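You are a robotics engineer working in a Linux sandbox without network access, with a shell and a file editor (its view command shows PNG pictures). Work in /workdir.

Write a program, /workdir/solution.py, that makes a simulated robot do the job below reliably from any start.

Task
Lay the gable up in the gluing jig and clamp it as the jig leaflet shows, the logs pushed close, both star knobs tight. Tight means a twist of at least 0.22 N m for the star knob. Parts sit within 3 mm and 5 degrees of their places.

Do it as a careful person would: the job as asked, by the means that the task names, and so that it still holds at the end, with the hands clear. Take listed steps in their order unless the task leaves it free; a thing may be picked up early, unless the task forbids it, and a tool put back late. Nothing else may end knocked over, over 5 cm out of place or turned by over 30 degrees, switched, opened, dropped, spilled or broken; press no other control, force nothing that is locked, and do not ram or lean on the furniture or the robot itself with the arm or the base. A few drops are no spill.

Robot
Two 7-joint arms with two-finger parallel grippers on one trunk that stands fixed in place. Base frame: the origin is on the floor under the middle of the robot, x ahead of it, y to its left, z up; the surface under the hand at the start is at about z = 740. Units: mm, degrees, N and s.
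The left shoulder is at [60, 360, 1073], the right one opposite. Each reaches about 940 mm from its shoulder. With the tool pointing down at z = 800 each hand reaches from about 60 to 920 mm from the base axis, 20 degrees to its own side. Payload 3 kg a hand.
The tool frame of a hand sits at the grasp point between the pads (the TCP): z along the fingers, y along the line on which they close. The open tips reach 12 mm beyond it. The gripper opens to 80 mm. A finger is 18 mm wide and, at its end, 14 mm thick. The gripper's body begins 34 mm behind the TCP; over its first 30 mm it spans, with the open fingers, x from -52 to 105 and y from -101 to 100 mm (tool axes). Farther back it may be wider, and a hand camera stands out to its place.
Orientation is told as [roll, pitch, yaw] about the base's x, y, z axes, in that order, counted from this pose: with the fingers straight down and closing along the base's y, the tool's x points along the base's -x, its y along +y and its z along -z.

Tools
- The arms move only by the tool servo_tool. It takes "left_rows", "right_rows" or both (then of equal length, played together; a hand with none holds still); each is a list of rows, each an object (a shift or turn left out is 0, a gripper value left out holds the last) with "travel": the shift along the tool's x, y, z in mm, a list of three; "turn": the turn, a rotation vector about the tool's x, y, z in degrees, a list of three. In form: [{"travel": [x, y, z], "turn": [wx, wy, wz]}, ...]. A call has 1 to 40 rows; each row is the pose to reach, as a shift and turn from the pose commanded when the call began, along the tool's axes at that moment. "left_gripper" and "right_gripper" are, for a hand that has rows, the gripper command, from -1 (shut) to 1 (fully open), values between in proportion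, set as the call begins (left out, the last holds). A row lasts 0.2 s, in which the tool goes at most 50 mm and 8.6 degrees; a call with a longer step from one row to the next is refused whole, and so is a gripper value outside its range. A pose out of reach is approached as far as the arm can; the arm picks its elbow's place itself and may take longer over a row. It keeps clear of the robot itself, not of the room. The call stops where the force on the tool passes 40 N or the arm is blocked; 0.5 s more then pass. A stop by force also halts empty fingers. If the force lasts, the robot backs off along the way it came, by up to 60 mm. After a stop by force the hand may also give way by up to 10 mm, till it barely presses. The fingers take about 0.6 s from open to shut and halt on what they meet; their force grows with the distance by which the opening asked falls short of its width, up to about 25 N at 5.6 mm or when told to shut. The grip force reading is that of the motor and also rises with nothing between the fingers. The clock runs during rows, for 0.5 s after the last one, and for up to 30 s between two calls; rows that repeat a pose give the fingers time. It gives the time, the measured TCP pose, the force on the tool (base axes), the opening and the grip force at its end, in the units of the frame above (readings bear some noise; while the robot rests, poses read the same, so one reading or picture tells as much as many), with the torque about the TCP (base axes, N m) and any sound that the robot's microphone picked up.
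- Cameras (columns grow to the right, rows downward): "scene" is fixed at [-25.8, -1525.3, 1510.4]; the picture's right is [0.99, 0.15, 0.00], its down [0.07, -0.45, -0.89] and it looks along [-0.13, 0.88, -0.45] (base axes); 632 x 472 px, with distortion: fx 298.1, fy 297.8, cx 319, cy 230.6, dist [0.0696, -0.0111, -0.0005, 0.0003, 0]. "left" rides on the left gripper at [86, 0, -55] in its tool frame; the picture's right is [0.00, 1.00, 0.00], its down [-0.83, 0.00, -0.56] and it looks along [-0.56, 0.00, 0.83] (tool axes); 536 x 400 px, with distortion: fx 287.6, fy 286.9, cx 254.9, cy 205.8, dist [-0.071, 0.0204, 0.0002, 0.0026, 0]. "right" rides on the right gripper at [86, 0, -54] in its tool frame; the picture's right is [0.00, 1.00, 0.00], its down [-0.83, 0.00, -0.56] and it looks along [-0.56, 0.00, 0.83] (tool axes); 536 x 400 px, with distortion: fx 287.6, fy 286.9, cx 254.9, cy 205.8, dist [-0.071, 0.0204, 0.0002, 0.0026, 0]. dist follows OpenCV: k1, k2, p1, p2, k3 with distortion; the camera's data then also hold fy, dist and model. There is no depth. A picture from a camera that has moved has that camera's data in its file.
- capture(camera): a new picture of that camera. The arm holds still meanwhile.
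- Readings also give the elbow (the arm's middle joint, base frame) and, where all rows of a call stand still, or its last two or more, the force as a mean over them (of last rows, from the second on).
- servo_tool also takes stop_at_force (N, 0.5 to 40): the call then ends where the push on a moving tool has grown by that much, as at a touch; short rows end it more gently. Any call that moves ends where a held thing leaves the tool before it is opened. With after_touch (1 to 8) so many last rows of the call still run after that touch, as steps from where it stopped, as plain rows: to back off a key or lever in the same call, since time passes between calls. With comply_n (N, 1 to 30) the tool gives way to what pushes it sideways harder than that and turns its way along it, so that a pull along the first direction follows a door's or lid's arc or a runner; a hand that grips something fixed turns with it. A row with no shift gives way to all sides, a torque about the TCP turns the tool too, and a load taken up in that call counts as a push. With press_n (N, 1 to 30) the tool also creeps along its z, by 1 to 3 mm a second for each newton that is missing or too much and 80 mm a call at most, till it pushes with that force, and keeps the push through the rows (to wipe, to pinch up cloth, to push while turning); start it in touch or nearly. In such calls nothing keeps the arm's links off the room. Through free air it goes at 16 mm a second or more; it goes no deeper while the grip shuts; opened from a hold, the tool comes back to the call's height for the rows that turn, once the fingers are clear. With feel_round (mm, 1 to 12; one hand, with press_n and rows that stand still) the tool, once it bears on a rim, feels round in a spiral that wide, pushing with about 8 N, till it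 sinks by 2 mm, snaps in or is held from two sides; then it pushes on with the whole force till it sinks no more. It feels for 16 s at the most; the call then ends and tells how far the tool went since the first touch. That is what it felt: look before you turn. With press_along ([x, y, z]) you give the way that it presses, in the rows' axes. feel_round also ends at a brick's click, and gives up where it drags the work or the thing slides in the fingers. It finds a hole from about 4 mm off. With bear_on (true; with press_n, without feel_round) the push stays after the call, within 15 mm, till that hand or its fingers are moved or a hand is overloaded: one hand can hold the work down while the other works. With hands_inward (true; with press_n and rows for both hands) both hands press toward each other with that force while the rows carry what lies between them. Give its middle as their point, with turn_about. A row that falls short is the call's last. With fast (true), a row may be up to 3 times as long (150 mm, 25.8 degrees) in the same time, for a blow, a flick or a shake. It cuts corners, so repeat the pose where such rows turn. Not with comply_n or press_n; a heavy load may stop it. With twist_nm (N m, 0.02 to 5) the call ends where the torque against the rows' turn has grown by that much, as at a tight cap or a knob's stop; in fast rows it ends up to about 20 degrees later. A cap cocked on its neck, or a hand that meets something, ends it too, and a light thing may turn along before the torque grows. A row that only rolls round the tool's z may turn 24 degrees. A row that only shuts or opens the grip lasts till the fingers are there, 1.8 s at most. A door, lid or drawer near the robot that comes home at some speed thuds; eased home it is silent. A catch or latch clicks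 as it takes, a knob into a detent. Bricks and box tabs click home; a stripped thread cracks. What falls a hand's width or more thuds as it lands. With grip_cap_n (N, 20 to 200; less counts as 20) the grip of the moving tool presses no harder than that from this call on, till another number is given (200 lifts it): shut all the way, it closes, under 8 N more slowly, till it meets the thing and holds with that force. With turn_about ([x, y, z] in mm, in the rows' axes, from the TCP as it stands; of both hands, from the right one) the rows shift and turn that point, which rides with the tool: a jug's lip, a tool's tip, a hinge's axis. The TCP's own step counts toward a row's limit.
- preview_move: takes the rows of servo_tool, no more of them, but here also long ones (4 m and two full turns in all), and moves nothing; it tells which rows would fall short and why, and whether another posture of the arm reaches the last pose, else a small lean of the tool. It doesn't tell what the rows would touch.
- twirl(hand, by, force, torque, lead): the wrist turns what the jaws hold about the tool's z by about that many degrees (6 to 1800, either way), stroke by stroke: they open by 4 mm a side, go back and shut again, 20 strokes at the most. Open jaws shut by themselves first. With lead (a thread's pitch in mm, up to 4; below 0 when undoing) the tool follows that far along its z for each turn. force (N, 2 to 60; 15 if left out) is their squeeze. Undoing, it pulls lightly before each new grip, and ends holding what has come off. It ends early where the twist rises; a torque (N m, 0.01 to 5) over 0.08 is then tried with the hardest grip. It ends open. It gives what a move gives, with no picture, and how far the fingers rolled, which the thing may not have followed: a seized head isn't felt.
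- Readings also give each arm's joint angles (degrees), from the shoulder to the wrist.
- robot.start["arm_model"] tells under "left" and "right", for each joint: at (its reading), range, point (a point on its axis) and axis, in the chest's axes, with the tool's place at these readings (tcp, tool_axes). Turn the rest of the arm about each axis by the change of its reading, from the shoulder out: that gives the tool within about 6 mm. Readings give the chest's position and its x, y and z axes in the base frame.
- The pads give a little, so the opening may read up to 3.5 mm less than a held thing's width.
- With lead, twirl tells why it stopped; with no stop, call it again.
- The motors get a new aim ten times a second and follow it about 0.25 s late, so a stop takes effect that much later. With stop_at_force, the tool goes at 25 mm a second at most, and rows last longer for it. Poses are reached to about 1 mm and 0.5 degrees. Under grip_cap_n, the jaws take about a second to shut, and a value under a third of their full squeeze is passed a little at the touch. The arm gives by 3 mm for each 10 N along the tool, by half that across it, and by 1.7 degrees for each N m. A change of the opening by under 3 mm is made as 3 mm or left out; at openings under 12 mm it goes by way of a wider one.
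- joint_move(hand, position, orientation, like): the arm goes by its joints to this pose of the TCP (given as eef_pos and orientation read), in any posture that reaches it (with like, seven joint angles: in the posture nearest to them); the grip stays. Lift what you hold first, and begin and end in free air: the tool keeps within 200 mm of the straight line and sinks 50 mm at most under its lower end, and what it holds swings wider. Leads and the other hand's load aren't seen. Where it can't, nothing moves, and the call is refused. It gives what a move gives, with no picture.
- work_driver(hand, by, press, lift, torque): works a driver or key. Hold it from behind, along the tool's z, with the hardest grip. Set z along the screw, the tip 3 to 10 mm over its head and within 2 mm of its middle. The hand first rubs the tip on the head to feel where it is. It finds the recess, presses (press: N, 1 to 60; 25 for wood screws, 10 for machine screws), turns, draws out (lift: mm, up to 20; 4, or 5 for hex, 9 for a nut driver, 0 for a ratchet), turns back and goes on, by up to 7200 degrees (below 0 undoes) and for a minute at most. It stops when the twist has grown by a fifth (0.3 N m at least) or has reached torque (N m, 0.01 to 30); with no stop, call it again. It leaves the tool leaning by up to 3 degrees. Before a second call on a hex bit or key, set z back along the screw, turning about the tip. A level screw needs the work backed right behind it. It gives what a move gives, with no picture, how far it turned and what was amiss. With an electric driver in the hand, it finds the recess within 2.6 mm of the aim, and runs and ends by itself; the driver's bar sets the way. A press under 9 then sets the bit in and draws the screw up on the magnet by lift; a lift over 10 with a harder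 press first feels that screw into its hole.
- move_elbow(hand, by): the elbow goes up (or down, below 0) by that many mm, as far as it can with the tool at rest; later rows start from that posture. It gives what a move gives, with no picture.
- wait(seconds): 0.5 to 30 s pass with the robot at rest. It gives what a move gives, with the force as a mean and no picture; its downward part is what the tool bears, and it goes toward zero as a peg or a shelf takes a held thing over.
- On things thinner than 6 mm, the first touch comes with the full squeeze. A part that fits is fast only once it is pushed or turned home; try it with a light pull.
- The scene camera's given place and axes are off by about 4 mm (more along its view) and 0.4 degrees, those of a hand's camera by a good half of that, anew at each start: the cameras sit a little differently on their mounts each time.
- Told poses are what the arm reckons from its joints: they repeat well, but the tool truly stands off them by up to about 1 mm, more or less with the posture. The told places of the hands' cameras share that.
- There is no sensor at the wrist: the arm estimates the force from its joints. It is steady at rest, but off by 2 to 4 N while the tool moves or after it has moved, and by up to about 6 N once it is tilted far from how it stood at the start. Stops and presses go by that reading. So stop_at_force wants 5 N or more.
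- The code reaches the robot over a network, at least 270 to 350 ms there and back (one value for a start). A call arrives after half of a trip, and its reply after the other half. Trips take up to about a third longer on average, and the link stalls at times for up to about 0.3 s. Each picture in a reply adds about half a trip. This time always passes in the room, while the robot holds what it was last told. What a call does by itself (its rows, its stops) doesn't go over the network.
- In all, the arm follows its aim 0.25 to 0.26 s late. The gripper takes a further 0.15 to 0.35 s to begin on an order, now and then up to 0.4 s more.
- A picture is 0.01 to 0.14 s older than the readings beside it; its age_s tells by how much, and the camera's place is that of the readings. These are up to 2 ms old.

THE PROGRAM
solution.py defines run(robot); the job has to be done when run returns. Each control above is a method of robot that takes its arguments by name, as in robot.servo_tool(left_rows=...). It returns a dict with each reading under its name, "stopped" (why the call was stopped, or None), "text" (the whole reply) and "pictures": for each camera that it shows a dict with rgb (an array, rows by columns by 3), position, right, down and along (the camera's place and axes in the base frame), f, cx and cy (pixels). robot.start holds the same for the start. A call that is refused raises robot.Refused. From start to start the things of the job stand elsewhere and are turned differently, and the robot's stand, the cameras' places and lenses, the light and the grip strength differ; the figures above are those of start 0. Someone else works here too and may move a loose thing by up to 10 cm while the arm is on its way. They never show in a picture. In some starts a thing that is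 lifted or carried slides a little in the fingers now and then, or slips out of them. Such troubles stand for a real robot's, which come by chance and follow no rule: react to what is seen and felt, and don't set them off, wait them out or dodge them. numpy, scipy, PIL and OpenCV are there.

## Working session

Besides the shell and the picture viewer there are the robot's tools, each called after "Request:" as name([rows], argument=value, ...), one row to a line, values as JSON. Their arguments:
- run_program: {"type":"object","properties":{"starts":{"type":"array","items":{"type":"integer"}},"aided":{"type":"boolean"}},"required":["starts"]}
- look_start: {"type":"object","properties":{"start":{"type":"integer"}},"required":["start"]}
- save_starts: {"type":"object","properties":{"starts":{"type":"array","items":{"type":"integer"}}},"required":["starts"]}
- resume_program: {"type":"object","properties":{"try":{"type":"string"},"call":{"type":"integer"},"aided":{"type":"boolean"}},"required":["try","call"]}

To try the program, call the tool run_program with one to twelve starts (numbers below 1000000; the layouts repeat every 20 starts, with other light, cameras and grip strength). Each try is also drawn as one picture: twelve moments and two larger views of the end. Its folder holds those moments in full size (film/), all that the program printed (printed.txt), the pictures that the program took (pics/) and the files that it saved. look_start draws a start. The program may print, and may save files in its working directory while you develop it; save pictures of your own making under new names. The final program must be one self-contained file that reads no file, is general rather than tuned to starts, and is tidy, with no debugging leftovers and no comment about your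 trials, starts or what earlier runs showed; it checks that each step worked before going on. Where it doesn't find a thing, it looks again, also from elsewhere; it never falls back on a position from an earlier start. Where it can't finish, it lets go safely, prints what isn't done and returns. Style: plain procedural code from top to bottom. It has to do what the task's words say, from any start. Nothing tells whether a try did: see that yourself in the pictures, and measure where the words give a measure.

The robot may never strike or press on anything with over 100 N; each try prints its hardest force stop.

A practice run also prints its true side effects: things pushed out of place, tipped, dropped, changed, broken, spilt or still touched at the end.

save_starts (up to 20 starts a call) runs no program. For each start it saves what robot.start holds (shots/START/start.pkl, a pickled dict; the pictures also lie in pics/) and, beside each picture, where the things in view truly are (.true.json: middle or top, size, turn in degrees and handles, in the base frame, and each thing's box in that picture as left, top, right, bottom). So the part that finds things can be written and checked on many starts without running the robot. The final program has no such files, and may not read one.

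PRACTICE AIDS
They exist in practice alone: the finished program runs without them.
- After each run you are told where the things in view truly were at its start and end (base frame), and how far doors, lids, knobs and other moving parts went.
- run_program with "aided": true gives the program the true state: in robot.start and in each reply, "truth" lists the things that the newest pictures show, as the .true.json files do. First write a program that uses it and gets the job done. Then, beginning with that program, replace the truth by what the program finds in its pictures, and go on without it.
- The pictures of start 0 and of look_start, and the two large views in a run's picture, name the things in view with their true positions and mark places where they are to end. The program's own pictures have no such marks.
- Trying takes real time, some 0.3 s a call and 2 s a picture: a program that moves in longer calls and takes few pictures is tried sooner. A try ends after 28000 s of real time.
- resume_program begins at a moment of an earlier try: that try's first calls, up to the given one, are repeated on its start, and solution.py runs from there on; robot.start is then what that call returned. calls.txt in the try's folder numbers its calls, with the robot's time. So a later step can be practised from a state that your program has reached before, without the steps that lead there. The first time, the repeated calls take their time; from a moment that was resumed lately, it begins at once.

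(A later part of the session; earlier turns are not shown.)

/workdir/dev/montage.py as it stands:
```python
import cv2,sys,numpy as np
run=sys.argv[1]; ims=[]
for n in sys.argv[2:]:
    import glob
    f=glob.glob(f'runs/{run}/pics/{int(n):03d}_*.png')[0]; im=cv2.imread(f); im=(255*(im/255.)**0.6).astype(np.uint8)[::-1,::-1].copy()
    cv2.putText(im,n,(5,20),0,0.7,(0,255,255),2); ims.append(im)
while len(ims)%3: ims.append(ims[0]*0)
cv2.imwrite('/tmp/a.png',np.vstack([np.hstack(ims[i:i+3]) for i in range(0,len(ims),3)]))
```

```bash
cd /workdir && sed -n 560,1090p solution.py
```

```text
                     if thing.kind in CLAMP_PARTS and np.hypot(*(thing.pose[:2, 3] - (x, y))) < 90)


def resting_well(part, heights):
    """1 for a part that lies on what is under it; less as it sinks into that or floats."""
    points = apply(part.pose, SHAPES[part.kind]["points"])
    gaps = points[:, 2] - height_at(heights, points)
    floats = gaps.min() - (PEG_HEIGHT + 3) * (part.kind == "washer")
    sinks = -np.percentile(gaps, {"knob": 3, "washer": 20}.get(part.kind, 10))
    return np.exp(-(max(sinks - 3, floats - 3, 0) / 4) ** 2)


def identify_again(views, part):
    """Try all the ways a part may lie once more, now centred on it."""
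    heights = height_map(all_things(but=part))
    again = identify(views, part.kind, *part.pose[:2, 3], yaw_of(part.pose), heights)
    same = best_fit(views, part.kind, [part.pose], slack_of(part), solids_near(*part.pose[:2, 3]), whole=True)
    same.score *= 0.9 * resting_well(same, heights)
    return max(again, same, key=lambda part: part.score)


def slack_of(part):
    """How far a closer look may shift and turn a part that has been found."""
    return [3, 3, 0.7, 0.3, 0.3, 4] if not 2 < tilt_of(part.pose) < 178 else [3, 3, 3, 6, 6, 6]


def tint(views, kind, pose, inset):
    """The log of red over blue where the views show a thing, a little inside its edges."""
    colours = [np.ones((1, 3))]
    for view in views:
        points = SHAPES[kind]["points"][visible_edges(view, kind, pose)] * inset
        if len(points):
            colours.append(sample(view["image"], project(view, apply(pose, points))[None])[0])
    red, _, blue = np.log(np.vstack(colours) + 4).T
    return np.median(red - blue)


def likeness(views, kind, pose):
    """1 where the views show the right colour for a part at this pose, less where they do not."""
    off = tint(views, kind, pose, 0.7) - job.jig_tint[views[0]["hand"]] - TINT[kind]
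    return np.exp(-(max(abs(off) - 0.3, 0) / 0.25) ** 2)


def candidates(views, kind):
    """Where a part may be: flat or tipped, on the table, a board or something higher, or on its post.

    A leaning washer looks round from one side only, so it is sought view by view."""
    known, thickness = job.loose + placed_things(), np.ptp(SHAPES[kind]["span"])
    around, parts = height_map(all_things(), 20)[::2, ::2], height_map(known, 2)[::2, ::2]
    fittings = [apply(job.jig, piece) for piece in SHAPES["jig"]["pieces"][1:] * (kind != "washer") + [JIG_LABEL]]
    tried, taken = [], [part.pose[:2, 3] for part in known if part.kind == kind]
    groups = [[view] for view in views] if kind == "washer" else [views]
    for tipped, group in [(False, views)] + [(True, group) for group in groups]:
        for height in (21, 35, 49, 63):
            level = job.table_z + height
            tops = [top_view(view, level, job.jig[0, 3] + np.array([-270, 195]), fittings) for view in group]
            room = (around > level - 23) & (parts < level + 5 - thickness)
            for x, y, yaw in spot(tops, kind, 5 if tipped or height > 21 else 11, room, tipped):
                is_new = (all(np.abs(np.subtract(other, (x, y, yaw))).max() > 4 for other in tried)
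                          and all(np.hypot(*(place - (x, y))) > 10 for place in taken))
                if is_new and likeness(views, kind, frame((x, y, level - thickness / 2), (0, 0, yaw))) > 0.3:
                    tried.append((x, y, yaw))
                    yield x, y, yaw
    awaited, place = STEPS[len(job.placed)]
    if kind == awaited and SHAPES[kind]["round"]:
        yield *(job.jig @ place)[:2, 3], 0


def least_score(kind):
    """The score from which a part counts as found. It falls while searches show none clearly."""
    return FOUND[kind] * max(1 - 0.1 * job.poor_searches, 0.6)


def is_clear(part):
    return part.score > FOUND[part.kind] + 0.1


def count_missing(kind):
    return sum(name == kind for name, _ in STEPS[len(job.placed):]) - sum(part.kind == kind for part in job.loose)


def parts_seen(views, kind):
    """What may be the missing parts of a kind in the views, with their scores."""
    heights, missing = height_map(all_things()), count_missing(kind)
    parts = []
    for x, y, yaw in candidates(views, kind):
        part = identify(views, kind, x, y, yaw, heights)
        if part.score > 0.6 * least_score(kind):
            part = identify_again(views, part)
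            in_a_leaflet = intrusion(part.pose[None, :3, 3]) > 0
            part.score *= likeness(views, kind, part.pose) * 0.85 ** times_doubted(part) * 0.55 ** in_a_leaflet
            parts = [other for other in parts if distance(other, part) > 12 or other.score > part.score]
            if part.score > least_score(kind) and all(distance(other, part) > 12 for other in parts):
                parts.append(part)
        if sum(part.score > FOUND[kind] + 0.2 for part in parts) >= missing:
            break
    return parts


def note_parts(parts):
    """Add parts to the loose ones, best first, as far as they are missing and there is room for them."""
    for part in sorted(parts, key=lambda part: FOUND[part.kind] - part.score):
        if count_missing(part.kind) > 0 and resting_well(part, height_map(all_things())) > 0.2:
            job.loose.append(part)


def find_parts(views, kinds):
    """Add the loose parts of these kinds that the views show to those that are known; clear ones come first."""
    unclear = [part for part in job.loose if not is_clear(part)]
    job.loose = [part for part in job.loose if is_clear(part)]
    for kind in kinds:
        parts = parts_seen(views, kind) if count_missing(kind) else []
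        note_parts(part for part in parts if is_clear(part))
        unclear += [part for part in parts if not is_clear(part)]
    note_parts(unclear)


def distance(thing, other):
    return np.linalg.norm(thing.pose[:3, 3] - other.pose[:3, 3])


def times_doubted(part):
    """How often a closer look has failed to show such a part at this place."""
    return sum(other.kind == part.kind and distance(other, part) < 6 for other in job.doubted)


def find_board(views, side):
    """Note the board on that side of the jig, if the views show it."""
    tops = [top_view(view, job.table_z + BOARD_HEIGHT) for view in views]
    starts = [frame((x, y, job.table_z + BOARD_HEIGHT), (0, 0, yaw + turn))
              for x, y, yaw in spot(tops, "board", 1) for turn in (0, 90)]
    if starts:
        board = best_fit(views, "board", starts, [5, 5, 0.5, 0.1, 0.1, 3])
        if board.score > 0.25:
            job.boards[side] = board


def find_open_table(views):
    """Note where along the row of leaflets the views show only the bare, blue table."""
    ys = np.arange(*MAP_Y)
    points = np.c_[np.full_like(ys, job.bench[0] + LEAFLET_X + 40), ys, np.full_like(ys, job.table_z)]
    for view in views:
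        at = project(view, points)
        red, _, blue = np.log(sample(view["image"], at[None])[0] + 4).T
        bare = in_picture(view, at) & (red - blue < job.jig_tint[view["hand"]] - 0.8)
        job.no_leaflet |= np.convolve(bare, np.ones(41), "same") > 40


# ---------------------------------------------------------------- planning

def shoulder_of(hand):
    return SHOULDER * [1, SIDE[hand], 1]


def stretch(hand, tool):
    """How far the arm has to stretch for a tool pose; its last joint sits 88 mm off the tool's axis."""
    wrist = apply(tool, WRIST_PLACE) - shoulder_of(hand)
    along = wrist @ tool[:3, 2]
    return np.hypot(along, np.linalg.norm(wrist - along * tool[:3, 2]) - 88)


def strain(hand, tool):
    """The aim that gives a tool pose, and how awkward that is for the arm (infinite if out of reach)."""
    x, y, _ = tool[:3, 3] - shoulder_of(hand)
    bearing = np.degrees(np.arctan2(y, x))
    middle = bearing - 45 * SIDE[hand]
    aim = aim_of(tool, middle)
    length = stretch(hand, tool)
    from_other_arm = np.linalg.norm((apply(tool, WRIST_PLACE) - shoulder_of(hand) * [1, -1, 1])[:2])
    if not NEAREST < length < FARTHEST or from_other_arm < 200:
        return aim, np.inf
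    near_a_limit = max(length - FARTHEST + 15, NEAREST + 20 - length, 235 - from_other_arm, 0)
    return aim, (0.004 * abs(aim[5] - bearing) + 0.12 * max(abs(aim[5] - middle) - 145, 0) + 0.02 * abs(bearing)
                 + 0.1 * near_a_limit + 0.03 * tilt_of(tool @ FINGERS_DOWN))


def within_reach(hand, aim):
    """The aim, drawn toward the shoulder as far as needed."""
    aim = np.array(aim, float)
    while stretch(hand, tool_frame(aim)) > FARTHEST - 10:
        aim[:2] += 0.02 * (shoulder_of(hand)[:2] - aim[:2])
    return aim


def eased(hand, aim):
    """The aim, with the hand leant away from the shoulder as far as the elbow needs."""
    axis = np.cross([0, 0, 1], aim[:3] - shoulder_of(hand))
    lean = Rotation.from_rotvec(axis / np.linalg.norm(axis) * 0.5, degrees=True).as_matrix()
    tool = tool_frame(aim)
    while stretch(hand, tool) < NEAREST and tool[2, 2] < -0.5:
        tool[:3, :3] = lean @ tool[:3, :3]
    return aim_of(tool, aim[5])


def camera_aim(hand, place, pitch):
    """The aim that puts the hand's camera at a place, looking forward and down."""
    aim = np.r_[0, 0, 0, 0, pitch, 0.0]
    aim[:3] = place - apply(tool_frame(aim), CAMERA_PLACE)
    return within_reach(hand, aim)


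def hand_points(opening):
    """Points on the undersides of the fingers, the gripper's body, its camera and the wrist."""
    def patch(x0, x1, y0, y1, z, step):
        xs, ys = (np.linspace(a, b, int(np.ceil((b - a) / step)) + 1) for a, b in ((x0, x1), (y0, y1)))
        return [[x, y, z] for x in xs for y in ys]

    inner = opening / 2
    finger = (patch(-9, 9, inner, inner + FINGER_THICKNESS, 12, 3.5) + patch(-9, 9, inner + 15, inner + 15, 2, 6)
              + patch(-10, 10, inner + 17, inner + 17, -6, 5) + patch(-11, 11, inner + 22, inner + 27, -18, 6))
    body = (patch(-21, 21, -103, 103, -31, 7) + patch(-54, -25, -21, 21, -40, 7) + patch(70, 110, -46, 46, -44, 8)
            + patch(-62, 62, -62, 62, -110, 62) + patch(-75, 75, -75, 75, -220, 75))
    return np.vstack([finger, np.array(finger) * [1, -1, 1], body])


def rise_needed(heights, points):
    return max(float(np.max(height_at(heights, points) + 1.0 - points[:, 2])), 0.0)


def intrusion(points):
    """How far points reach into the room behind the jig where the leaflets lean back."""
    beyond = points[:, 0] - 0.72 * (points[:, 2] - job.table_z) - job.bench[0] - LEAFLET_X
    return float(np.max(beyond * ~job.no_leaflet[map_cells(points)[0]], initial=0))


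def on_edge(kind, pose):
    return not SHAPES[kind]["round"] and abs(pose[2, 1]) > 0.8


def top_outward(part):
    """A part's pose. A log on its edge has likely rolled off its board, so its top face looks away from that."""
    to_board = (job.boards.get(1, part).pose - part.pose)[:3, 3]
    swapped = part.kind in LOGS and on_edge(part.kind, part.pose) and part.pose[:3, 2] @ to_board > 0
    return part.pose @ frame(angles=(0, 180 * swapped, 0))


def grips(part):
    """Ways to take a part: tool poses, each with the line that the pads are to cover and a cost."""
    shape = SHAPES[part.kind]
    foot, top = shape["span"]
    pose = part.pose @ frame((0, 0, (foot + top) / 2))
    width, half = np.ptp(shape["outline"][:, 1]), (top - foot) / 2
    if on_edge(part.kind, pose):
        pose, width, half = pose @ frame(angles=(-90 * np.sign(pose[2, 1]), 0, 0)), 2 * half, width / 2
    leaning = tilt_of(pose) > 5
    pitches = (0, 12, -12, 24, -24) + tuple(range(-180, 180, 12) if leaning else ())
    for rank, offset in enumerate(GRIP_AT[part.kind]):
        line = apply(pose, np.linspace([offset, 0, -half], [offset, 0, half], 15))
        for spin in range(0, 360, 15 if shape["round"] else 180):
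            for pitch in set(pitches):
                for roll in (0,) if shape["round"] else (0, -5, 5, -10, 10, -15, 15):
                    tool = pose @ frame((offset, 0, 0), (roll, pitch, spin)) @ frame((0, 0, 8)) @ FINGERS_DOWN
                    askew, stays_tipped = abs(roll) + min(abs(pitch), 30), max(pitch - 28, -50 - pitch, 0)
                    if tool[2, 2] < -0.6:
                        yield tool, line, width, 0.7 * rank + 0.1 * askew + 0.3 * stays_tipped


def held_pose(kind, tool, pose):
    """A part's pose in the tool frame once the pads have centred it and squared it up."""
    held = inverse(tool) @ pose
    held[1, 3] = 0.0
    if SHAPES[kind]["round"]:
        across = np.array([0.0, 1.0, 0.0]) - held[1, 2] * held[:3, 2]
    else:
        across = held[:3, 1 + np.argmax(np.abs(held[1, 1:3]))]
    across = across * np.sign(across[1]) / np.linalg.norm(across)
    held[:3, :3] = Rotation.align_vectors([[0, 1, 0]], [across])[0].as_matrix() @ held[:3, :3]
    return held


def plan_placing(hand, kind, held, place, heights, from_yaw=None):
    """The best aim for holding a part at its place, and its cost (infinite if there is none)."""
    best = None, np.inf
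    if kind == "knob" and held[2, 2] > -np.cos(np.radians(5)):
        return best
    points = hand_points(np.ptp(SHAPES[kind]["outline"][:, 1]) + 7)
    may_drop = 7 if kind == "washer" else 2
    for spin in range(0, 360, 15) if SHAPES[kind]["round"] else [0]:
        tool = place @ frame(angles=(0, 0, spin)) @ inverse(held)
        aim, cost = strain(hand, tool)
        cost += 0.6 * intrusion(apply(tool, points)) + (0 if from_yaw is None else 0.003 * abs(aim[5] - from_yaw))
        if cost < best[1] and tool[2, 2] < -0.75 and rise_needed(heights, apply(tool, points)) < may_drop:
            best = aim, cost
    return best


def apart(tool, other):
    """How much two poses of the hand differ, at its grasp point, camera or wrist."""
    marks = [np.zeros(3), CAMERA_PLACE, WRIST_PLACE]
    return np.linalg.norm(apply(tool, marks) - apply(other, marks), axis=1).max()


def plan_grasp(part, step, hands=tuple(SIDE)):
    """The best way to take a part, counting how it can then be put in its place; None if there is none."""
    others = all_things(but=part)
    rooms = [(7.0, height_map(others, 4), 0.0), (2.5, height_map(others, 1), 2.5)]
    options = []
    for ideal, line, width, cost in grips(part):
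        for gap, heights, cramped in rooms:
            points = apply(ideal, hand_points(width + 2 * gap))
            tool = frame((0, 0, rise_needed(heights, points))) @ ideal
            x, _, z = apply(inverse(tool), line).T
            covered = np.mean((np.abs(x) < 8.5) & (z > -5.5) & (z < 12))
            for hand in hands if covered > 0.05 and intrusion(points) < 6 + 8 * job.drags else ():
                aim, awkward = strain(hand, tool)
                total = cost + cramped + awkward + 25 * max(0.7 - covered, 0) + 0.6 * intrusion(points)
                total += sum(max(6 - apart(tool, failed.tool) / 20, 0)
                             for failed in job.failed_grasps if failed.hand == hand)
                options.append(SimpleNamespace(hand=hand, aim=aim, tool=tool, width=width, opening=width + 2 * gap,
                                               shallow=covered < 0.35, cost=total))
    best, heights = None, height_map(others, 1)
    for option in sorted(options, key=lambda option: option.cost):
        if option.cost >= (np.inf if best is None else best.cost):
            break
        held = held_pose(part.kind, option.tool, part.pose)
        option.cost += min(plan_placing(option.hand, part.kind, held, set_down_pose(step), heights)[1], 14)
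        if best is None or option.cost < best.cost:
            best = option
    return best


def plan_drag(part):
    """For a hemmed-in part: a hand, its aim on the part's top, and the shift that brings it into the open."""
    others = all_things(but=part)
    heights, surroundings = height_map(others, 0), height_map(others, 20)
    points = apply(part.pose, SHAPES[part.kind]["points"])
    foot, top = points[:, 2].min(), points[:, 2].max()

    def hindrance(shift):
        blocked = np.mean([height_at(heights, points + share * shift) > foot + 3 for share in (0.3, 0.6, 1)])
        off_the_table = part.pose[0, 3] + shift[0] < job.bench[0] - 30 and shift[0] < 0
        crowded = np.mean(height_at(surroundings, points + shift) > foot + 3)
        return 5 * blocked + crowded + off_the_table + intrusion(points + shift + [70, 0, 0]) / 15

    shift = min(np.c_[circle(30.0), np.zeros(24)], key=hindrance)
    options = []
    for hand in SIDE:
        for turn in range(0, 360, 30):
            tool = tool_frame(np.r_[part.pose[:2, 3] + 0.1 * shift[:2], top + 12, 0, 0, yaw_of(part.pose) + turn])
            aim, cost = strain(hand, tool)
            room = apply(tool, hand_points(0))
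            options.append((cost + rise_needed(heights, room) + intrusion(room) + (turn % 180 != 90), hand, aim))
    cost, hand, aim = min(options, key=lambda option: option[0])
    if cost == np.inf:
        raise Mishap(f"the {part.kind} is out of reach")
    return hand, aim, shift


def set_down_pose(step):
    """Where a step's part is let go: a log short of its place, to leave room for the finger."""
    kind, place = STEPS[step]
    return job.jig @ frame((-23 * (kind in LOGS), 0, 0)) @ place


def plan_setting_aside(hand, kind, held):
    """The aim that stands a held part as upright as can be on the bench, between the boards."""
    heights = height_map(all_things(), 10)
    shape, options = SHAPES[kind], []
    points = hand_points(np.ptp(shape["outline"][:, 1]) + 20)
    for y in (0, -40, 40, -80, 80, -120, 120):
        for yaw in (0, 90, -90) if shape["round"] else (90, -90):
            for pitch in range(-30, 54, 3):
                tool = tool_frame([0, 0, 0, 0, pitch, yaw])
                pose = tool @ held
                corners = apply(pose, shape["corners"]) - [*pose[:2, 3], 0]
                shift = frame(job.bench + [-8 - pose[0, 3], y - pose[1, 3], -corners[:, 2].min()])
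                drop = max(rise_needed(heights, apply(shift @ tool, points)),
                           rise_needed(heights, apply(shift @ pose, shape["points"])) - 1)
                aim, cost = strain(hand, frame((0, 0, drop)) @ shift @ tool)
                slant = tilt_of(pose) if shape["round"] else np.degrees(np.arcsin(abs(pose[2, 0])))
                astray = max(np.abs(corners[:, 1] + y).max() - 150, 0)
                options.append((cost + 0.2 * slant + drop + astray + 0.01 * abs(y), aim))
    return min(options, key=lambda option: option[0])[1]


# ---------------------------------------------------------------- moving and looking

def told_aim(hand):
    """The hand's pose as read, with the yaw counted on through the wrist's whole range."""
    aim = np.r_[job.reply[f"{hand}_eef_pos"], job.reply[f"{hand}_orientation"]].astype(float)
    joints = job.reply[f"{hand}_joint angles"]
    near = (joints[6] + joints[4] * np.cos(np.radians(joints[5])) - joints[0] - joints[2]) * SIDE[hand]
    aim[5] = near + wrap(aim[5] - near)
    return aim


def opening_of(hand):
    return job.reply[f"{hand}_gripper_width"]


def raised(aim, by):
    return np.asarray(aim, float) + [0, 0, by, 0, 0, 0]


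def play(hand, aims, opening=None, **options):
    """Send one call of rows through the aims, and tell whether it was stopped."""
    back = inverse(tool_frame(job.aim[hand]))
    steps = [back @ tool_frame(aim) for aim in aims]
    options[f"{hand}_rows"] = [{"travel": step[:3, 3].tolist(),
                                "turn": Rotation.from_matrix(step[:3, :3]).as_rotvec(degrees=True).tolist()}
                               for step in steps]
    if opening is not None:
        options[f"{hand}_gripper"] = float(np.clip(opening / 40 - 1, -1, 1))
    job.reply = job.robot.servo_tool(**options)
    error = told_aim(hand) - aims[-1]
    ran_freely = not job.reply["stopped"] and "press_n" not in options
    job.aim[hand] = aims[-1] + 0.2 * error if ran_freely and np.abs(error).max() < 2.5 else told_aim(hand)
    if job.held and opening is None and opening_of(hand) < job.held.width - 5:
        kind, job.held = job.held.kind, None
        raise Mishap(f"the {kind} slipped out of the fingers")
    if ran_freely and np.abs(error).max() > 5:
        raise Shortfall(f"the {hand} arm did not get there")
    return bool(job.reply["stopped"])


def rows_between(start, goal, pace, turn):
    """How many rows a move takes, with so much shift and turn in each."""
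    roll, pitch, yaw = np.abs(goal - start)[3:]
    return int(np.ceil(max(np.linalg.norm((goal - start)[:3]) / pace, np.hypot(roll + yaw, pitch) / turn, 1)))


def glide(hand, *goals, opening=None, pace=45.0):
    """Move through free air, easing into and out of each goal."""
    aims, here = [job.aim[hand]], job.aim[hand]
    for goal in goals:
        if np.abs(goal - here).max() > 0.05 or len(aims) == 1:
            shares = np.r_[0.5, np.ones(rows_between(here, goal, pace, 7.5) - 1), 0.5]
            for share in np.cumsum(shares) / shares.sum():
                aim = eased(hand, here + (goal - here) * share)
                aims += list(np.linspace(aims[-1], aim, rows_between(aims[-1], aim, 48, 8) + 1)[1:])
        here = goal
    for first in range(1, len(aims), 40):
        if play(hand, aims[first:first + 40], opening if first == 1 else None):
            raise Mishap(f"the {hand} hand was stopped on its way: {job.reply['stopped'][:90]}")


def creep(hand, *goals, pace=2.0):
    """Move slowly through the goals till something is touched, and tell whether it was."""
    aims, here = [], job.aim[hand]
    for goal in goals:
        aims += list(np.linspace(here, goal, rows_between(here, goal, pace, 2) + 1)[1:])
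        here = goal
    return any(play(hand, aims[first:first + 40], stop_at_force=TOUCH_FORCE) for first in range(0, len(aims), 40))


def set_jaws(hand, opening):
    play(hand, [job.aim[hand]], opening)


def travel(hand, goal, opening=None):
    """Rise clear of everything, cross over, turning well away from the leaflets, and come down."""
    level = TRAVEL_Z
    for aim in (job.aim[hand], goal) if job.held else ():
        corners = apply(tool_frame(aim) @ job.held.pose, SHAPES[job.held.kind]["corners"])
        level = max(level, aim[2] - corners[:, 2].min() + job.table_z + 88)
    ends = [np.r_[aim[:2], max(aim[2], level), aim[3:]] for aim in (job.aim[hand], goal)]
    if abs(ends[0][5] - ends[1][5]) > 15:
        ends[1:1] = [np.r_[min(aim[0], job.bench[0] + 235 + 0.7 * (aim[2] - TRAVEL_Z)), aim[1:]] for aim in ends]
    glide(hand, *ends, goal, opening=opening)


def park(hand):
    travel(hand, np.array([380.0, 760.0 * SIDE[hand], 1100.0, 0, 0, 20.0 * SIDE[hand]]), 80)


def tool_at(hand, joints):
    """The tool's pose at these joint angles, by the arm's model."""
    model, pose = job.robot.start["arm_model"][hand], frame(job.reply["chest position"])
    for turn, point, axis in zip(np.subtract(joints, model["at"]), model["point"], model["axis"]):
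        pose = pose @ frame(point) @ stepped(np.r_[0, 0, 0, turn * np.array(axis)]) @ inverse(frame(point))
    return pose @ np.r_[np.c_[np.transpose(model["tool_axes"]), model["tcp"]], [[0, 0, 0, 1]]]


def way_back(hand, posture):
    """Postures that lift the hand and lead it straight to where it began, while the joints come round."""
    first = np.array(job.robot.start[f"{hand}_joint angles"])
    limits = np.transpose(job.robot.start["arm_model"][hand]["range"]) + [[3], [-3]]
    here, goal = tool_at(hand, posture)[:3, 3], tool_at(hand, first)[:3, 3]
    top = np.r_[here[:2], max(here[2], job.table_z + 330)]
    places = np.r_[np.linspace(here, top, 4)[1:], np.linspace(top, goal, 8)[1:]]
    for place, share in zip(places, np.r_[0, 0, 0, 1 / np.arange(7, 0, -1)]):
        near = np.clip(posture + share * (first - posture), *limits)
        posture = least_squares(lambda joints: np.r_[tool_at(hand, joints)[:3, 3] - place, joints - near],
                                near, bounds=limits).x
        yield posture


def unwind(hand):
    """Free an arm that has run into a limit or flipped its wrist, in short moves by its joints."""
    for posture in way_back(hand, job.reply[f"{hand}_joint angles"]):
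        aim = aim_of(tool_at(hand, posture), 0).tolist()
        with suppress(job.robot.Refused):
            job.reply = job.robot.joint_move(hand=hand, position=aim[:3], orientation=aim[3:], like=posture.tolist())
    job.aim[hand] = told_aim(hand)


def use(hand):
    """Make room for this hand by parking the other one, and unwind its arm if that is twisted far round."""
    if job.hand not in (None, hand):
        park(job.hand)
    job.hand = hand
    if np.abs(job.reply[f"{hand}_joint angles"][0:5:2]).max() > 110:
        unwind(hand)


def look(hand):
    picture = job.robot.capture(camera=hand)["pictures"][hand]
    return make_view(picture, hand, tool_frame(told_aim(hand)), opening_of(hand))


def look_from(hand, aim):
    with suppress(Shortfall):
        travel(hand, within_reach(hand, aim), 80)
    return look(hand)


# ---------------------------------------------------------------- looking round

def find_jig(hand):
    """Find the jig from high up, trying several viewpoints."""
    for x, y in ((540, 0), (440, -150), (440, 150), (620, -200), (620, 200)):
        view = look_from(hand, [x, y, 1060, 0, 15, 0])
        level = job.table_z + JIG_HEIGHT
        starts = [frame((x, y, level), (0, 0, yaw + turn))
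                  for x, y, yaw in spot([top_view(view, level)], "jig", 3) for turn in (0, 180)]
        if starts:
            jig = best_fit([view], "jig", starts, [9, 9, 5, 0.1, 0.1, 4], spans=(9, 9, 6, 6, 4, 4, 2.5, 1.5))
            if jig.score > 0.3:
                job.jig = frame((*jig.pose[:2, 3], level), (0, 0, yaw_of(jig.pose)))
                return
    raise Mishap("the jig was not found")
```

```bash
cd /workdir && sed -n 1090,1594p solution.py
```

```text
    raise Mishap("the jig was not found")


def calibrate(hand):
    """Find how the hand's camera sits on its mount, from views of the jig with the hand shifted and turned."""
    x, y = job.jig[:2, 3]
    aims = [[x, y + aside * SIDE[hand], job.table_z + 190, 0, 25, 0] for aside in (110, -110)]
    aims += [[x, y, job.table_z + 130, 0, 0, -turn * SIDE[hand]] for turn in (0, 90, 180)]
    views = [look_from(hand, aim) for aim in aims]
    trials = []
    for shift in ((0, 0, 0), (4, 0, 0), (-4, 0, 0), (0, 4, 0), (0, -4, 0)):
        job.mount[hand] = np.eye(4)
        pose = fit(views, "jig", frame(shift) @ job.jig, [3, 3, 1, 0.1, 0.1, 2],
                   spans=(12, 12, 8, 8, 6, 6, 4, 4, 2.5, 2.5, 1.5, 1.5), mount_slack=[2, 2, 5, 0.4, 0.4, 0.4])
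        trials.append((support(views, "jig", pose), pose, job.mount[hand]))
    score, pose, job.mount[hand] = max(trials, key=lambda trial: trial[0])
    if score < 0.4:
        raise Mishap("the views of the jig do not agree")
    job.jig = pose
    job.jig_level[hand] = pose[2, 3]
    job.jig_tint[hand] = tint(views, "jig", pose, [0.9, 0.9, 0])


def survey(side, kinds, away, shift):
    """Look over a stretch of the table on one side of the jig, and note what lies there."""
    hand = "left" if side > 0 else "right"
    use(hand)
    views = []
    for x, y, pitch in ((0, 0, 20), (150, 0, 10), (150, 170, 10), (0, 170, 20)):
        place = job.bench + [x + shift, side * (away + y + shift), 260]
        views.append(look_from(hand, camera_aim(hand, place, pitch)))
    if away > 150:
        find_board(views, side)
        find_open_table(views)
    find_parts(views, kinds)


def search(kind):
    """The loose parts of a kind. Till one is clearly known, look: on their board, on the jig, and beyond.

    If none shows clearly, the next search looks from elsewhere."""
    kin = {1: LOGS[::-1], -1: CLAMP_PARTS}
    side = 1 if kind in LOGS else -1
    for stretch_side, kinds, away in ((side, kin[side], 240), (side, (kind,), -85),
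                                      (-side, kin[-side] + (kind,), 240), (side, kin[side], 450)):
        if not any(part.kind == kind and is_clear(part) for part in job.loose):
            survey(stretch_side, kinds, away, (0, 45, -20, 25)[job.poor_searches % 4])
    parts = [part for part in job.loose if part.kind == kind]
    job.poor_searches += not any(map(is_clear, parts))
    if not parts:
        job.doubted = []
        raise Mishap(f"the {kind} was not found")
    return parts


def follow_jig(view, others):
    """Update the jig's pose from one close view, since the jig is loose on the table."""
    start = job.jig.copy()
    start[2, 3] = job.jig_level[view["hand"]]
    jig = best_fit([view], "jig", [start], [4, 4, 0.1, 0.02, 0.02, 3], solids_of(others))
    if jig.score < 0.3:
        job.jig_lost = True
        raise Mishap("the jig is no longer where it was")
    job.jig = jig.pose


# ---------------------------------------------------------------- taking a part

def look_closer(hand, part):
    """A leaning or poorly seen part gets two close views, one from each side."""
    x, y, z = part.pose[:3, 3]
    views = [look_from(hand, camera_aim(hand, [x - 55, y + aside, z + 165], 10)) for aside in (-65, 65)]
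    closer = identify_again(views, part)
    if closer.score < least_score(part.kind):
        raise Mishap(f"the {part.kind} is no longer where it was")
    part.pose, part.score, part.views = closer.pose, closer.score, views


def backed_off(grasp, by):
    """The grasp's aim drawn back upward between the pads."""
    closing = grasp.tool[:3, 1]
    return grasp.aim + np.r_[by * (np.array([0, 0, 1]) - closing[2] * closing), 0, 0, 0]


def drag_clear(part):
    """Draw a part that the fingers cannot get round into the open, under the shut fingertips."""
    hand, aim, shift = plan_drag(part)
    job.drags += 1
    use(hand)
    travel(hand, raised(aim, 20), 0)
    creep(hand, raised(aim, -4))
    play(hand, np.linspace(job.aim[hand], job.aim[hand] + np.r_[shift, 0, 0, 0], 13)[1:], press_n=5)
    glide(hand, raised(job.aim[hand], 22), pace=12)


def hover_over(hand, part, step, grasp):
    """Take a last look at a part from just above its grasp, and return the corrected grasp.

    If the part seems gone but was doubted at this place before and found there again, the
    hand's shadow hides it; then the touch and the jaws' width have to tell."""
    travel(hand, backed_off(grasp, 48), grasp.opening + 16)
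    view = look(hand)
    seen = best_fit([view], part.kind, [part.pose], slack_of(part), solids_of(all_things(but=part)))
    if seen.score > 0.6 * least_score(part.kind):
        moved = np.linalg.norm(seen.pose[:3, 3] - part.pose[:3, 3]) > 2.5
        part.pose = seen.pose if moved else fit(part.views + [view], part.kind, part.pose, slack_of(part))
        grasp = plan_grasp(part, step, [hand]) or grasp
    elif not times_doubted(part):
        raise Mishap(f"the {part.kind} is no longer where it was")
    if np.abs(backed_off(grasp, 48) - job.aim[hand]).max() > 20:
        travel(hand, backed_off(grasp, 48))
    return grasp


def close_on(hand, part, grasp):
    """Lower the fingers round a part and shut them."""
    glide(hand, backed_off(grasp, 26), opening=grasp.opening, pace=15)
    if creep(hand, backed_off(grasp, -2.5 * grasp.shallow), pace=2.5):
        if job.aim[hand][2] > grasp.aim[2] + 2.5:
            raise Mishap(f"the fingers met something beside the {part.kind}")
        glide(hand, raised(job.aim[hand], 0.4))
    set_jaws(hand, 0)
    if not grasp.width - 4.5 < opening_of(hand) < grasp.width + 3:
        raise Mishap(f"the jaws did not close on the {part.kind}")


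def take(step):
    """Pick up a part for a step and return the hand; job.held then tells how it sits in the fingers."""
    kind = STEPS[step][0]
    plans = [(plan_grasp(part, step), part) for part in search(kind)]
    grasp, part = min(plans, key=lambda plan: (plan[0].cost if plan[0] else 99) - 5 * plan[1].score)
    hand = grasp.hand if grasp else "left" if part.pose[1, 3] > 0 else "right"
    use(hand)
    try:
        if not grasp or tilt_of(part.pose) > 2 or not is_clear(part):
            look_closer(hand, part)
            grasp = plan_grasp(part, step, [hand]) or grasp
        if grasp:
            grasp = hover_over(hand, part, step, grasp)
            close_on(hand, part, grasp)
    except Mishap as mishap:
        job.doubted += [] if isinstance(mishap, Shortfall) else [part]
        job.failed_grasps += [grasp] if grasp else []
        raise
    if not grasp:
        drag_clear(part)
        raise Mishap(f"the {kind} had to be drawn clear first")
    job.loose = [other for other in job.loose if other is not part]
    pose = held_pose(kind, tool_frame(told_aim(hand)), top_outward(part))
    job.held = SimpleNamespace(kind=kind, width=opening_of(hand), pose=pose)
    if kind == "washer" and tilt_of(part.pose) < 5:
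        job.pegs.append(SimpleNamespace(kind="peg", pose=part.pose))
    grasp.aim = job.aim[hand]
    glide(hand, backed_off(grasp, 25), pace=10)
    return hand


def look_at_held(hand):
    """Update the held part's pose in the fingers, where it may have slid, and return the view."""
    view, held = look(hand), job.held
    slack = [5, 1, 4, 0.3, 7, 15 if held.kind == "knob" else 0.3]
    slides = [frame((x, 0, z + 8), (0, pitch, 0)) @ frame((0, 0, -8))
              for x in (-9, 0, 9) for z in (0, 6) for pitch in (-22, 0, 22)]
    kept, slid = (best_fit([view], held.kind, [view["tool"] @ move @ held.pose for move in moves], slack,
                           axes=view["tool"], spans=(10, 10, 6, 6, 4, 4, 2.5, 2)) for moves in ([np.eye(4)], slides))
    part = slid if slid.score > kept.score + 0.08 else kept
    if part.score > 0.6 * FOUND[held.kind]:
        seen = inverse(view["tool"]) @ part.pose
        # One view tells the distance poorly, and a part slides downward rather than sideways.
        sight, sideways = CAMERA_PLACE / np.linalg.norm(CAMERA_PLACE), np.cross(view["tool"][2, :3], [0, 1, 0])
        nearer = sideways @ (seen - held.pose)[:3, 3] * (sideways @ sight) / ((sideways @ sight) ** 2 + 0.08)
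        likely = frame(-sight * nearer) @ seen
        held.pose = likely if abs(nearer) < 4 or np.linalg.norm((likely - held.pose)[:3, 3]) < 2.5 else seen
    return view


def let_go(hand, by):
    """Open the jaws a little and rise clear."""
    opening, job.held = opening_of(hand) + by, None
    set_jaws(hand, opening)
    glide(hand, raised(job.aim[hand], 22), pace=12)


def set_aside(hand):
    """Stand the held part on the table, to take it afresh. One that stands on edge is tipped over."""
    kind, held = job.held.kind, job.held.pose
    aim = plan_setting_aside(hand, kind, held)
    travel(hand, raised(aim, 35))
    creep(hand, aim, pace=3)
    pose = tool_frame(told_aim(hand)) @ held
    let_go(hand, 14)
    if on_edge(kind, pose):
        tip_over(hand, kind, pose)
    x, y, z = pose[:3, 3]
    job.loose = []
    find_parts([look_from(hand, camera_aim(hand, [x - 45, y + aside, z + 200], 15)) for aside in (-55, 55)], [kind])


def tip_over(hand, kind, pose):
    """Lay a log or bar that stands on edge flat, face up: a fingertip bears on it and rolls it round its foot."""
    height, thickness = np.ptp(SHAPES[kind]["outline"][:, 1]), np.ptp(SHAPES[kind]["span"])
    forward, opening, overlap = np.r_[-pose[:2, 2], 0, 0, 0, 0], 40, 3.5
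    on_top = np.r_[pose[:2, 3], job.table_z + height + 12, 0, 0, job.aim[hand][5]]
    on_top += forward * (thickness / 2 - overlap - opening / 2)
    glide(hand, raised(on_top, 10), opening=opening, pace=15)
    creep(hand, raised(on_top, -3), pace=1.5)
    arc = [raised(job.aim[hand], height * (np.cos(angle) - 1) + overlap * np.sin(angle) - 1.5)
           + forward * (height * np.sin(angle) + overlap * (1 - np.cos(angle)))
           for angle in np.radians(np.arange(0, 50, 4))]
    play(hand, arc + [arc[-1] + forward * ahead for ahead in (3, 6, 9, 12)])
    glide(hand, raised(job.aim[hand], 25), pace=12)


# ---------------------------------------------------------------- putting it in the jig

def aim_for(hand, step):
    """The aim that holds the part where the step lets go of it, or None if it sits too awkwardly."""
    heights = height_map(all_things(), 1)
    aim, _ = plan_placing(hand, job.held.kind, job.held.pose, set_down_pose(step), heights, job.aim[hand][5])
    if aim is not None and job.held.kind == "washer":
        aim[2] += rise_needed(heights, apply(tool_frame(aim), hand_points(job.held.width + 7)))
    return aim


def bring_over(hand, step):
    """Carry the part over its place, look at it and the jig, and return the corrected aim."""
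    aim = aim_for(hand, step)
    if aim is None:
        return None
    travel(hand, np.r_[aim[:2], TRAVEL_Z, aim[3:]])
    view = look_at_held(hand)
    follow_jig(view, placed_things() + [SimpleNamespace(kind=job.held.kind, pose=view["tool"] @ job.held.pose)])
    closer = aim_for(hand, step)
    if closer is not None and np.abs(closer - aim).max() > 12:
        travel(hand, np.r_[closer[:2], TRAVEL_Z, closer[3:]])
    return closer


def lay_log(hand, step, aim):
    """Set a log down behind the last one and push it home."""
    glide(hand, np.r_[aim[:2], job.aim[hand][2], aim[3:]], raised(aim, 18), pace=20)
    if creep(hand, aim) and job.aim[hand][2] > aim[2] + 3:
        raise Mishap(f"the {job.held.kind} met something on its way down")
    let_go(hand, 8)
    push_home(hand, step)
    job.placed[step] = STEPS[step][1]


def push_home(hand, step, aside=0.0):
    """Push a log and those before it against the fence with the back of the shut fingers.

    A log that has jammed so far aside is stroked toward the middle at the same time."""
    rear = STEPS[step][1][0, 3] - LOG_WIDTH / 2 - FINGER_THICKNESS
    start, near, goal = (aim_of(job.jig @ frame((rear + x, y, 16), (0, 0, -90 * SIDE[hand])) @ FINGERS_DOWN, 0)
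                         for x, y in ((-31, 2 * aside), (-2 - abs(aside) / 2, 2 * aside), (1.2, 0)))
    glide(hand, np.r_[start[:2], max(job.aim[hand][2], start[2] + 20), start[3:]], opening=0, pace=25)
    glide(hand, raised(start, 18), pace=25)
    if creep(hand, start, pace=4):
        raise Mishap("the fingers met something behind the logs")
    creep(hand, near, goal)
    back = np.r_[min(goal[0] - 6, job.aim[hand][0] - 4), job.aim[hand][1], goal[2:]]
    glide(hand, back, raised(back, 30), pace=15)


def thread_on(hand, step, aim):
    """Lower a part over its post; where it catches twice, feel for the hole. Tell whether it went on."""
    kind = job.held.kind
    foot = STEPS[step][1][2, 3] + SHAPES[kind]["corners"][:, 2].min()
    above_post = (PIN_TOP if kind == "spacer" else STUD_TOP) - foot
    seated = 9.5 if kind in ("spacer", "knob") else 4.5
    glide(hand, np.r_[aim[:2], job.aim[hand][2], aim[3:]], raised(aim, above_post + 6), pace=15)
    goal = raised(aim, 6 if kind == "knob" else 0)
    for radius in (0, 2.5, 2.5, 4):
        creep(hand, np.r_[job.aim[hand][:2], goal[2:]], pace=1.5)
        if told_aim(hand)[2] < aim[2] + seated:
            break
        if radius:
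            down = tool_frame(job.aim[hand])[:3, :3].T @ [0, 0, -1]
            play(hand, [job.aim[hand]] * 3, press_n=8, feel_round=radius, press_along=down.tolist())
    view = look_at_held(hand)
    error = inverse(job.jig @ STEPS[step][1]) @ view["tool"] @ job.held.pose
    return np.hypot(*error[:2, 3]) < 3 and error[2, 3] < seated + 3 + 4 * (kind == "washer") and tilt_of(error) < 12


def twirl(hand, by, torque):
    """Turn the knob under the fingers, and tell why that ended early, if it did."""
    job.reply = job.robot.twirl(hand=hand, by=by, torque=torque, lead=KNOB_PITCH)
    job.aim[hand] = told_aim(hand)
    return job.reply["stopped"] or ""


def tighten(hand, step):
    """Run the knob down till the wrist feels the torque, and give it a firmer last stroke."""
    job.held, stop = None, ""
    for _ in range(5):
        stop = stop or twirl(hand, 1440, KNOB_TORQUE)
    if "torque asked" in stop or "too hard" in stop:
        twirl(hand, 45, LAST_STROKE_TORQUE)
        job.placed[step] = STEPS[step][1]
    glide(hand, raised(job.aim[hand], 30), opening=56, pace=12)
    if step not in job.placed:
        raise Mishap("the knob did not tighten")


def put(hand, step):
    """Put the held part in its place, or aside if it has to be taken afresh."""
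    kind = job.held.kind
    for _ in range(3):
        aim = bring_over(hand, step)
        if aim is None:
            break
        if kind in LOGS:
            lay_log(hand, step, aim)
            return
        if thread_on(hand, step, aim):
            if kind == "knob":
                tighten(hand, step)
            else:
                let_go(hand, 9)
                job.placed[step] = STEPS[step][1]
            return
        glide(hand, raised(job.aim[hand], 30), pace=10)
    set_aside(hand)


# ---------------------------------------------------------------- checking

def inspect(hand):
    """A view of the jig and what is in it."""
    view = look_from(hand, [job.jig[0, 3] - 20, job.jig[1, 3], job.table_z + 160, 0, 10, 0])
    follow_jig(view, placed_things())
    return view


def misplacement(view, step):
    """How a placed part is seen to sit, in the jig's axes: shift, turn and the share of edges seen.

    A knob may sit high, and a log short of its place or jammed askew against one side of the fence."""
    kind, place = STEPS[step]
    others = [thing for other, thing in zip(job.placed, placed_things()) if other != step]
    others.append(SimpleNamespace(kind="jig", pose=job.jig))
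    moves, slack = [(0, 0, 0, 0)], [3, 3, 0.3, 0.2, 0.2, 3]
    if kind == "knob":
        moves, slack = [(0, 0, z, turn) for z in (0, 6) for turn in (0, 20, 40)], [0.2, 0.2, 4, 0.2, 0.2, 15]
    elif kind in LOGS:
        length = np.ptp(SHAPES[kind]["outline"][:, 0])
        moves += [(-5, 0, 0, 0)] + [(-abs(y) / 2, y, 0, 70 * y / length) for y in (-13, -9, -5, 5, 9, 13)]
    starts = [job.jig @ frame(move[:3]) @ place @ frame(angles=(0, 0, move[3])) for move in moves]
    home, best = (best_fit([view], kind, group, slack, solids_of(others)) for group in (starts[:1], starts))
    part = best if kind not in LOGS or (best.score > home.score + 0.17 and distance(best, home) > 2.5) else home
    seen = inverse(job.jig) @ part.pose
    return seen[:3, 3] - place[:3, 3], wrap(yaw_of(seen) - yaw_of(place)) * (not SHAPES[kind]["round"]), part.score


def sits_well(view, step):
    kind = STEPS[step][0]
    shift, turn, score = misplacement(view, step)
    pushed_close = kind not in LOGS or shift[0] > -1.2
    return score > SEEN_IN_PLACE and np.linalg.norm(shift[:2]) < 2.5 and shift[2] < 3 and abs(turn) < 3 and pushed_close


def is_on_its_post(hand, step):
    """Whether a part that was lost has dropped onto its pin or stud. A knob then still sits high."""
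    kind = STEPS[step][0]
    if kind in LOGS:
        return False
    view = inspect(hand)
    return misplacement(view, step)[2] > SEEN_IN_PLACE if kind == "knob" else sits_well(view, step)


def push_again(hand, step, view):
    aside = np.clip(misplacement(view, step)[0][1], -7, 7)
    travel(hand, np.r_[job.jig[0, 3] - 100, job.jig[1, 3], TRAVEL_Z, 0, 0, -90 * SIDE[hand]], 0)
    push_home(hand, step, aside)


def tighten_again(hand, step):
    aim, _ = plan_placing(hand, "knob", frame((0, 0, 12)) @ FINGERS_DOWN, job.jig @ STEPS[step][1], height_map([]))
    if aim is None:
        raise Mishap("the knob is out of reach")
    travel(hand, raised(aim, 30), 50)
    creep(hand, raised(aim, 3))
    job.placed.pop(step, None)
    tighten(hand, step)


def make_good(hand, step, view):
    """Push a log or turn a knob again while it does not sit well, and return the newest view."""
    kind = STEPS[step][0]
    for _ in range(3 if kind in LOGS else 2 if kind == "knob" else 0):
        if sits_well(view, step):
            break
        if kind in LOGS:
            push_again(hand, step, view)
        else:
            tighten_again(hand, step)
        view = inspect(hand)
    return view


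def check(hand, step):
    """Look whether the step's part sits in its place, and whether the logs are still close till they are clamped."""
    kind = STEPS[step][0]
    view = make_good(hand, step, inspect(hand))
    if not sits_well(view, step) and kind != "knob":
        del job.placed[step]
        raise Mishap(f"the {kind} does not sit in its place")
    if kind in ("spacer", "bar", "washer"):
        make_good(hand, len(LOGS) - 1, view)


# ---------------------------------------------------------------- the job

def start_job(robot):
    job.robot, job.reply = robot, robot.start
    job.aim = {hand: told_aim(hand) for hand in SIDE}
    job.mount = {hand: np.eye(4) for hand in SIDE}
    job.hand = job.held = job.jig = None
    job.table_z, job.jig_level, job.jig_tint, job.jig_lost = TABLE_Z, {}, {}, False
    job.bench = np.array([400.0, 0.0, TABLE_Z])
    job.boards, job.pegs, job.loose, job.placed = {}, [], [], {}
    job.no_leaflet = np.zeros(len(np.arange(*MAP_Y)), bool)
    job.failed_grasps, job.doubted, job.drags, job.poor_searches = [], [], 0, 0


def get_bearings():
    """Find the jig and calibrate both cameras on it. The bench is the free table before the jig."""
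    job.hand = "left"
    for hand in ("right", "left"):
        use(hand)
        if hand == "right":
            find_jig(hand)
            job.bench[:2] = job.jig[:2, 3] - [150, 0]
        calibrate(hand)
    job.table_z = job.bench[2] = np.mean(list(job.jig_level.values())) - JIG_HEIGHT


def recover(trouble):
    """After a mishap: free the hand, get clear, and forget where the loose parts were."""
    hand = job.hand
    if job.held:
        with suppress(Shortfall):
            glide(hand, raised(job.aim[hand], 25), pace=10)
    elif job.aim[hand][2] < TRAVEL_Z - 5:
        with suppress(Shortfall):
            let_go(hand, 8)
    if isinstance(trouble, Shortfall):
        unwind(hand)
    if job.held:
        set_aside(hand)
    else:
        job.loose = []
    if job.jig_lost:
        find_jig(hand)
        job.jig_lost = False


def do_next_step(after_mishap):
    if len(job.jig_level) < len(SIDE):
        get_bearings()
    step = len(job.placed)
    if not (after_mishap and is_on_its_post(job.hand, step)):
        put(take(step), step)
    elif STEPS[step][0] == "knob":
        tighten_again(job.hand, step)
    else:
        job.placed[step] = STEPS[step][1]
    if step in job.placed:
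        check(job.hand, step)


def withdraw(trouble):
    """Put down whatever is still held and take the hand out of the way."""
    for _ in range(3):
        try:
            if trouble:
                recover(trouble)
            park(job.hand)
            return
        except (Mishap, job.robot.Refused) as mishap:
            trouble = mishap
    if job.held:
        with suppress(Mishap, job.robot.Refused):
            creep(job.hand, raised(job.aim[job.hand], job.table_z - job.aim[job.hand][2]), pace=4)
            let_go(job.hand, 14)


def run(robot):
    start_job(robot)
    trouble, done, tries = None, 0, 0
    while done < len(STEPS) and tries < TRIES_PER_STEP:
        try:
            if trouble:
                recover(trouble)
            do_next_step(after_mishap=bool(trouble))
            trouble = None
        except (Mishap, robot.Refused) as mishap:
            print(f"Setback: {mishap}")
            trouble = mishap
        tries += 1
        if len(job.placed) > done:
            done, tries, job.drags, job.poor_searches = done + 1, 0, 0, 0
    withdraw(trouble)
    missing = [kind for kind, _ in STEPS[len(job.placed):]]
    print("Not done: " + ", ".join(missing) if missing else "The gable is laid up and clamped.")
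```

```bash
cd /workdir && ls runs/043_start303/pics | tr '\n' ' '; ls dev
```

```text
000_left.json 000_left.png 000_right.json 000_right.png 000_scene.json 000_scene.png 004_right.json 004_right.png 006_right.json 006_right.png 009_right.json 009_right.png 011_right.json 011_right.png 014_right.json 014_right.png 016_right.json 016_right.png 020_left.json 020_left.png 023_left.json 023_left.png 026_left.json 026_left.png 028_left.json 028_left.png 031_left.json 031_left.png 034_left.json 034_left.png 036_left.json 036_left.png 039_left.json 039_left.png 041_left.json 041_left.png 044_left.json 044_left.png 052_left.json 052_left.png 066_left.json 066_left.png 069_left.json 069_left.png 077_left.json 077_left.png 084_left.json 084_left.png 086_left.json 086_left.png 088_left.json 088_left.png 091_left.json 091_left.png 094_left.json 094_left.png 096_left.json 096_left.png 098_left.json 098_left.png 100_left.json 100_left.png 104_right.json 104_right.png 111_right.json 111_right.png 124_right.json 124_right.png 128_left.json 128_left.png 135_left.json 135_left.png 147_left.json 147_left.png 150_left.json 150_left.png 156_left.json 156_left.png 169_left.json 169_left.png 172_right.json 172_right.png 174_right.json 174_right.png 176_right.json 176_right.png 179_right.json 179_right.png 182_right.json 182_right.png 188_right.json 188_right.png 196_right.json 196_right.png 200_right.json 200_right.png 202_right.json 202_right.png 209_right.json 209_right.png 212_right.json 212_right.png 216_right.json 216_right.png 219_right.json 219_right.png 225_right.json 225_right.png 228_right.json 228_right.png 233_right.json 233_right.png 235_right.json 235_right.png 241_right.json 241_right.png 245_right.json 245_right.png 249_right.json 249_right.png 251_right.json 251_right.png 257_right.json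 257_right.png 261_right.json 261_right.png 265_right.json 265_right.png 267_right.json 267_right.png 273_right.json 273_right.png 277_right.json 277_right.png 281_right.json 281_right.png 283_right.json 283_right.png 289_right.json 289_right.png 296_right.json 296_right.png 306_right.json 306_right.png 308_right.json 308_right.png 310_right.json 310_right.png 312_right.json 312_right.png 314_right.json 314_right.png 317_right.json 317_right.png 319_right.json 319_right.png 321_right.json 321_right.png 323_right.json 323_right.png 327_left.json 327_left.png 329_left.json 329_left.png 331_left.json 331_left.png 333_left.json 333_left.png 336_right.json 336_right.png 339_right.json 339_right.png 341_right.json 341_right.png 343_right.json 343_right.png 345_right.json 345_right.png 347_right.json 347_right.png 349_right.json 349_right.png 351_right.json 351_right.png 353_right.json 353_right.png 356_right.json 356_right.png 358_right.json 358_right.png 360_right.json 360_right.png 362_right.json 362_right.png 364_right.json 364_right.png 366_right.json 366_right.png 370_left.json 370_left.png 372_left.json 372_left.png 374_left.json 374_left.png 376_left.json 376_left.png 379_right.json 379_right.png 381_right.json 381_right.png 383_right.json 383_right.png 385_right.json 385_right.png 388_right.json 388_right.png 390_right.json 390_right.png 392_right.json 392_right.png 394_right.json 394_right.png 396_right.json 396_right.png 398_right.json 398_right.png 400_right.json 400_right.png 402_right.json 402_right.png 404_right.json 404_right.png 406_right.json 406_right.png 409_right.json 409_right.png 412_left.json 412_left.png 414_left.json 414_left.png 416_left.json 416_left.png 418_left.json 418_left.png 422_right.json 422_right.png 424_right.json 424_right.png 426_right.json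 426_right.png 428_right.json 428_right.png 430_right.json 430_right.png 432_right.json 432_right.png 434_right.json 434_right.png 436_right.json 436_right.png 438_right.json 438_right.png 440_right.json 440_right.png 442_right.json 442_right.png 445_right.json 445_right.png 447_right.json 447_right.png 449_right.json 449_right.png 451_right.json 451_right.png 454_left.json 454_left.png 456_left.json 456_left.png 458_left.json 458_left.png 460_left.json 460_left.png 464_right.json 464_right.png 466_right.json 466_right.png 468_right.json 468_right.png 470_right.json 470_right.png 473_left.json 473_left.png 475_left.json 475_left.png 477_left.json 477_left.png 480_right.json 480_right.png 482_right.json 482_right.png 484_right.json 484_right.png 486_right.json 486_right.png 489_right.json 489_right.png 491_right.json 491_right.png 493_right.json 493_right.png 495_right.json 495_right.png 498_left.json 498_left.png 500_left.json 500_left.png 502_left.json 502_left.png 504_left.json 504_left.png 508_right.json 508_right.png 510_right.json 510_right.png 512_right.json 512_right.png 514_right.json 514_right.png 516_right.json 516_right.png 518_right.json 518_right.png 520_right.json 520_right.png 530_right.json 530_right.png 532_right.json 532_right.png 534_right.json 534_right.png 540_right.json 540_right.png 545_right.json 545_right.png 553_right.json 553_right.png a0.txt
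a1.txt
base.py
build.py
calls.py
cam.py
debug.py
ed.py
final_036.py
final_v6.py
hard.txt
hard23.txt
held
inhand.pkl
jc.py
lib.py
m043.png
mk_held.py
mk_resume.py
mkset.py
montage.py
mot.py
mounts.pkl
o.png
r_023.txt
r_023_before.txt
r_all.txt
r_base_hard.txt
r_new.txt
r_new2.txt
r_old016.txt
reg.sh
set
set_found0.pkl
set_found1.pkl
spot0.pkl
spot1.pkl
t1.py
t2.py
t3.py
t_bare.py
t_cal.py
t_chk.py
t_chk2.py
t_col.py
t_find.py
t_held.py
t_held2.py
t_hyp.py
t_jig.py
t_k.py
t_lab.py
t_lab2.py
t_last.py
t_leaf.py
t_ls.py
t_m.py
t_moved.py
t_parts.py
t_plan.py
t_plan2.py
t_post.py
t_prev.py
t_see.py
t_set.py
t_shape.py
t_slip.py
t_spot.py
t_wash.py
t_way.py
t_why.py
t_x.py
x_drop.py
x_jam.py
x_prev.py
x_resume.py
x_short.py
x_tip.py
x_two.py
x_unw.py
```

```bash
cd /workdir && python dev/montage.py 043_start303 306 308 310 312 314 317 319 347 349 530 532 534 && cp /tmp/a.png dev/m303.png
```

```text
(no output)
```

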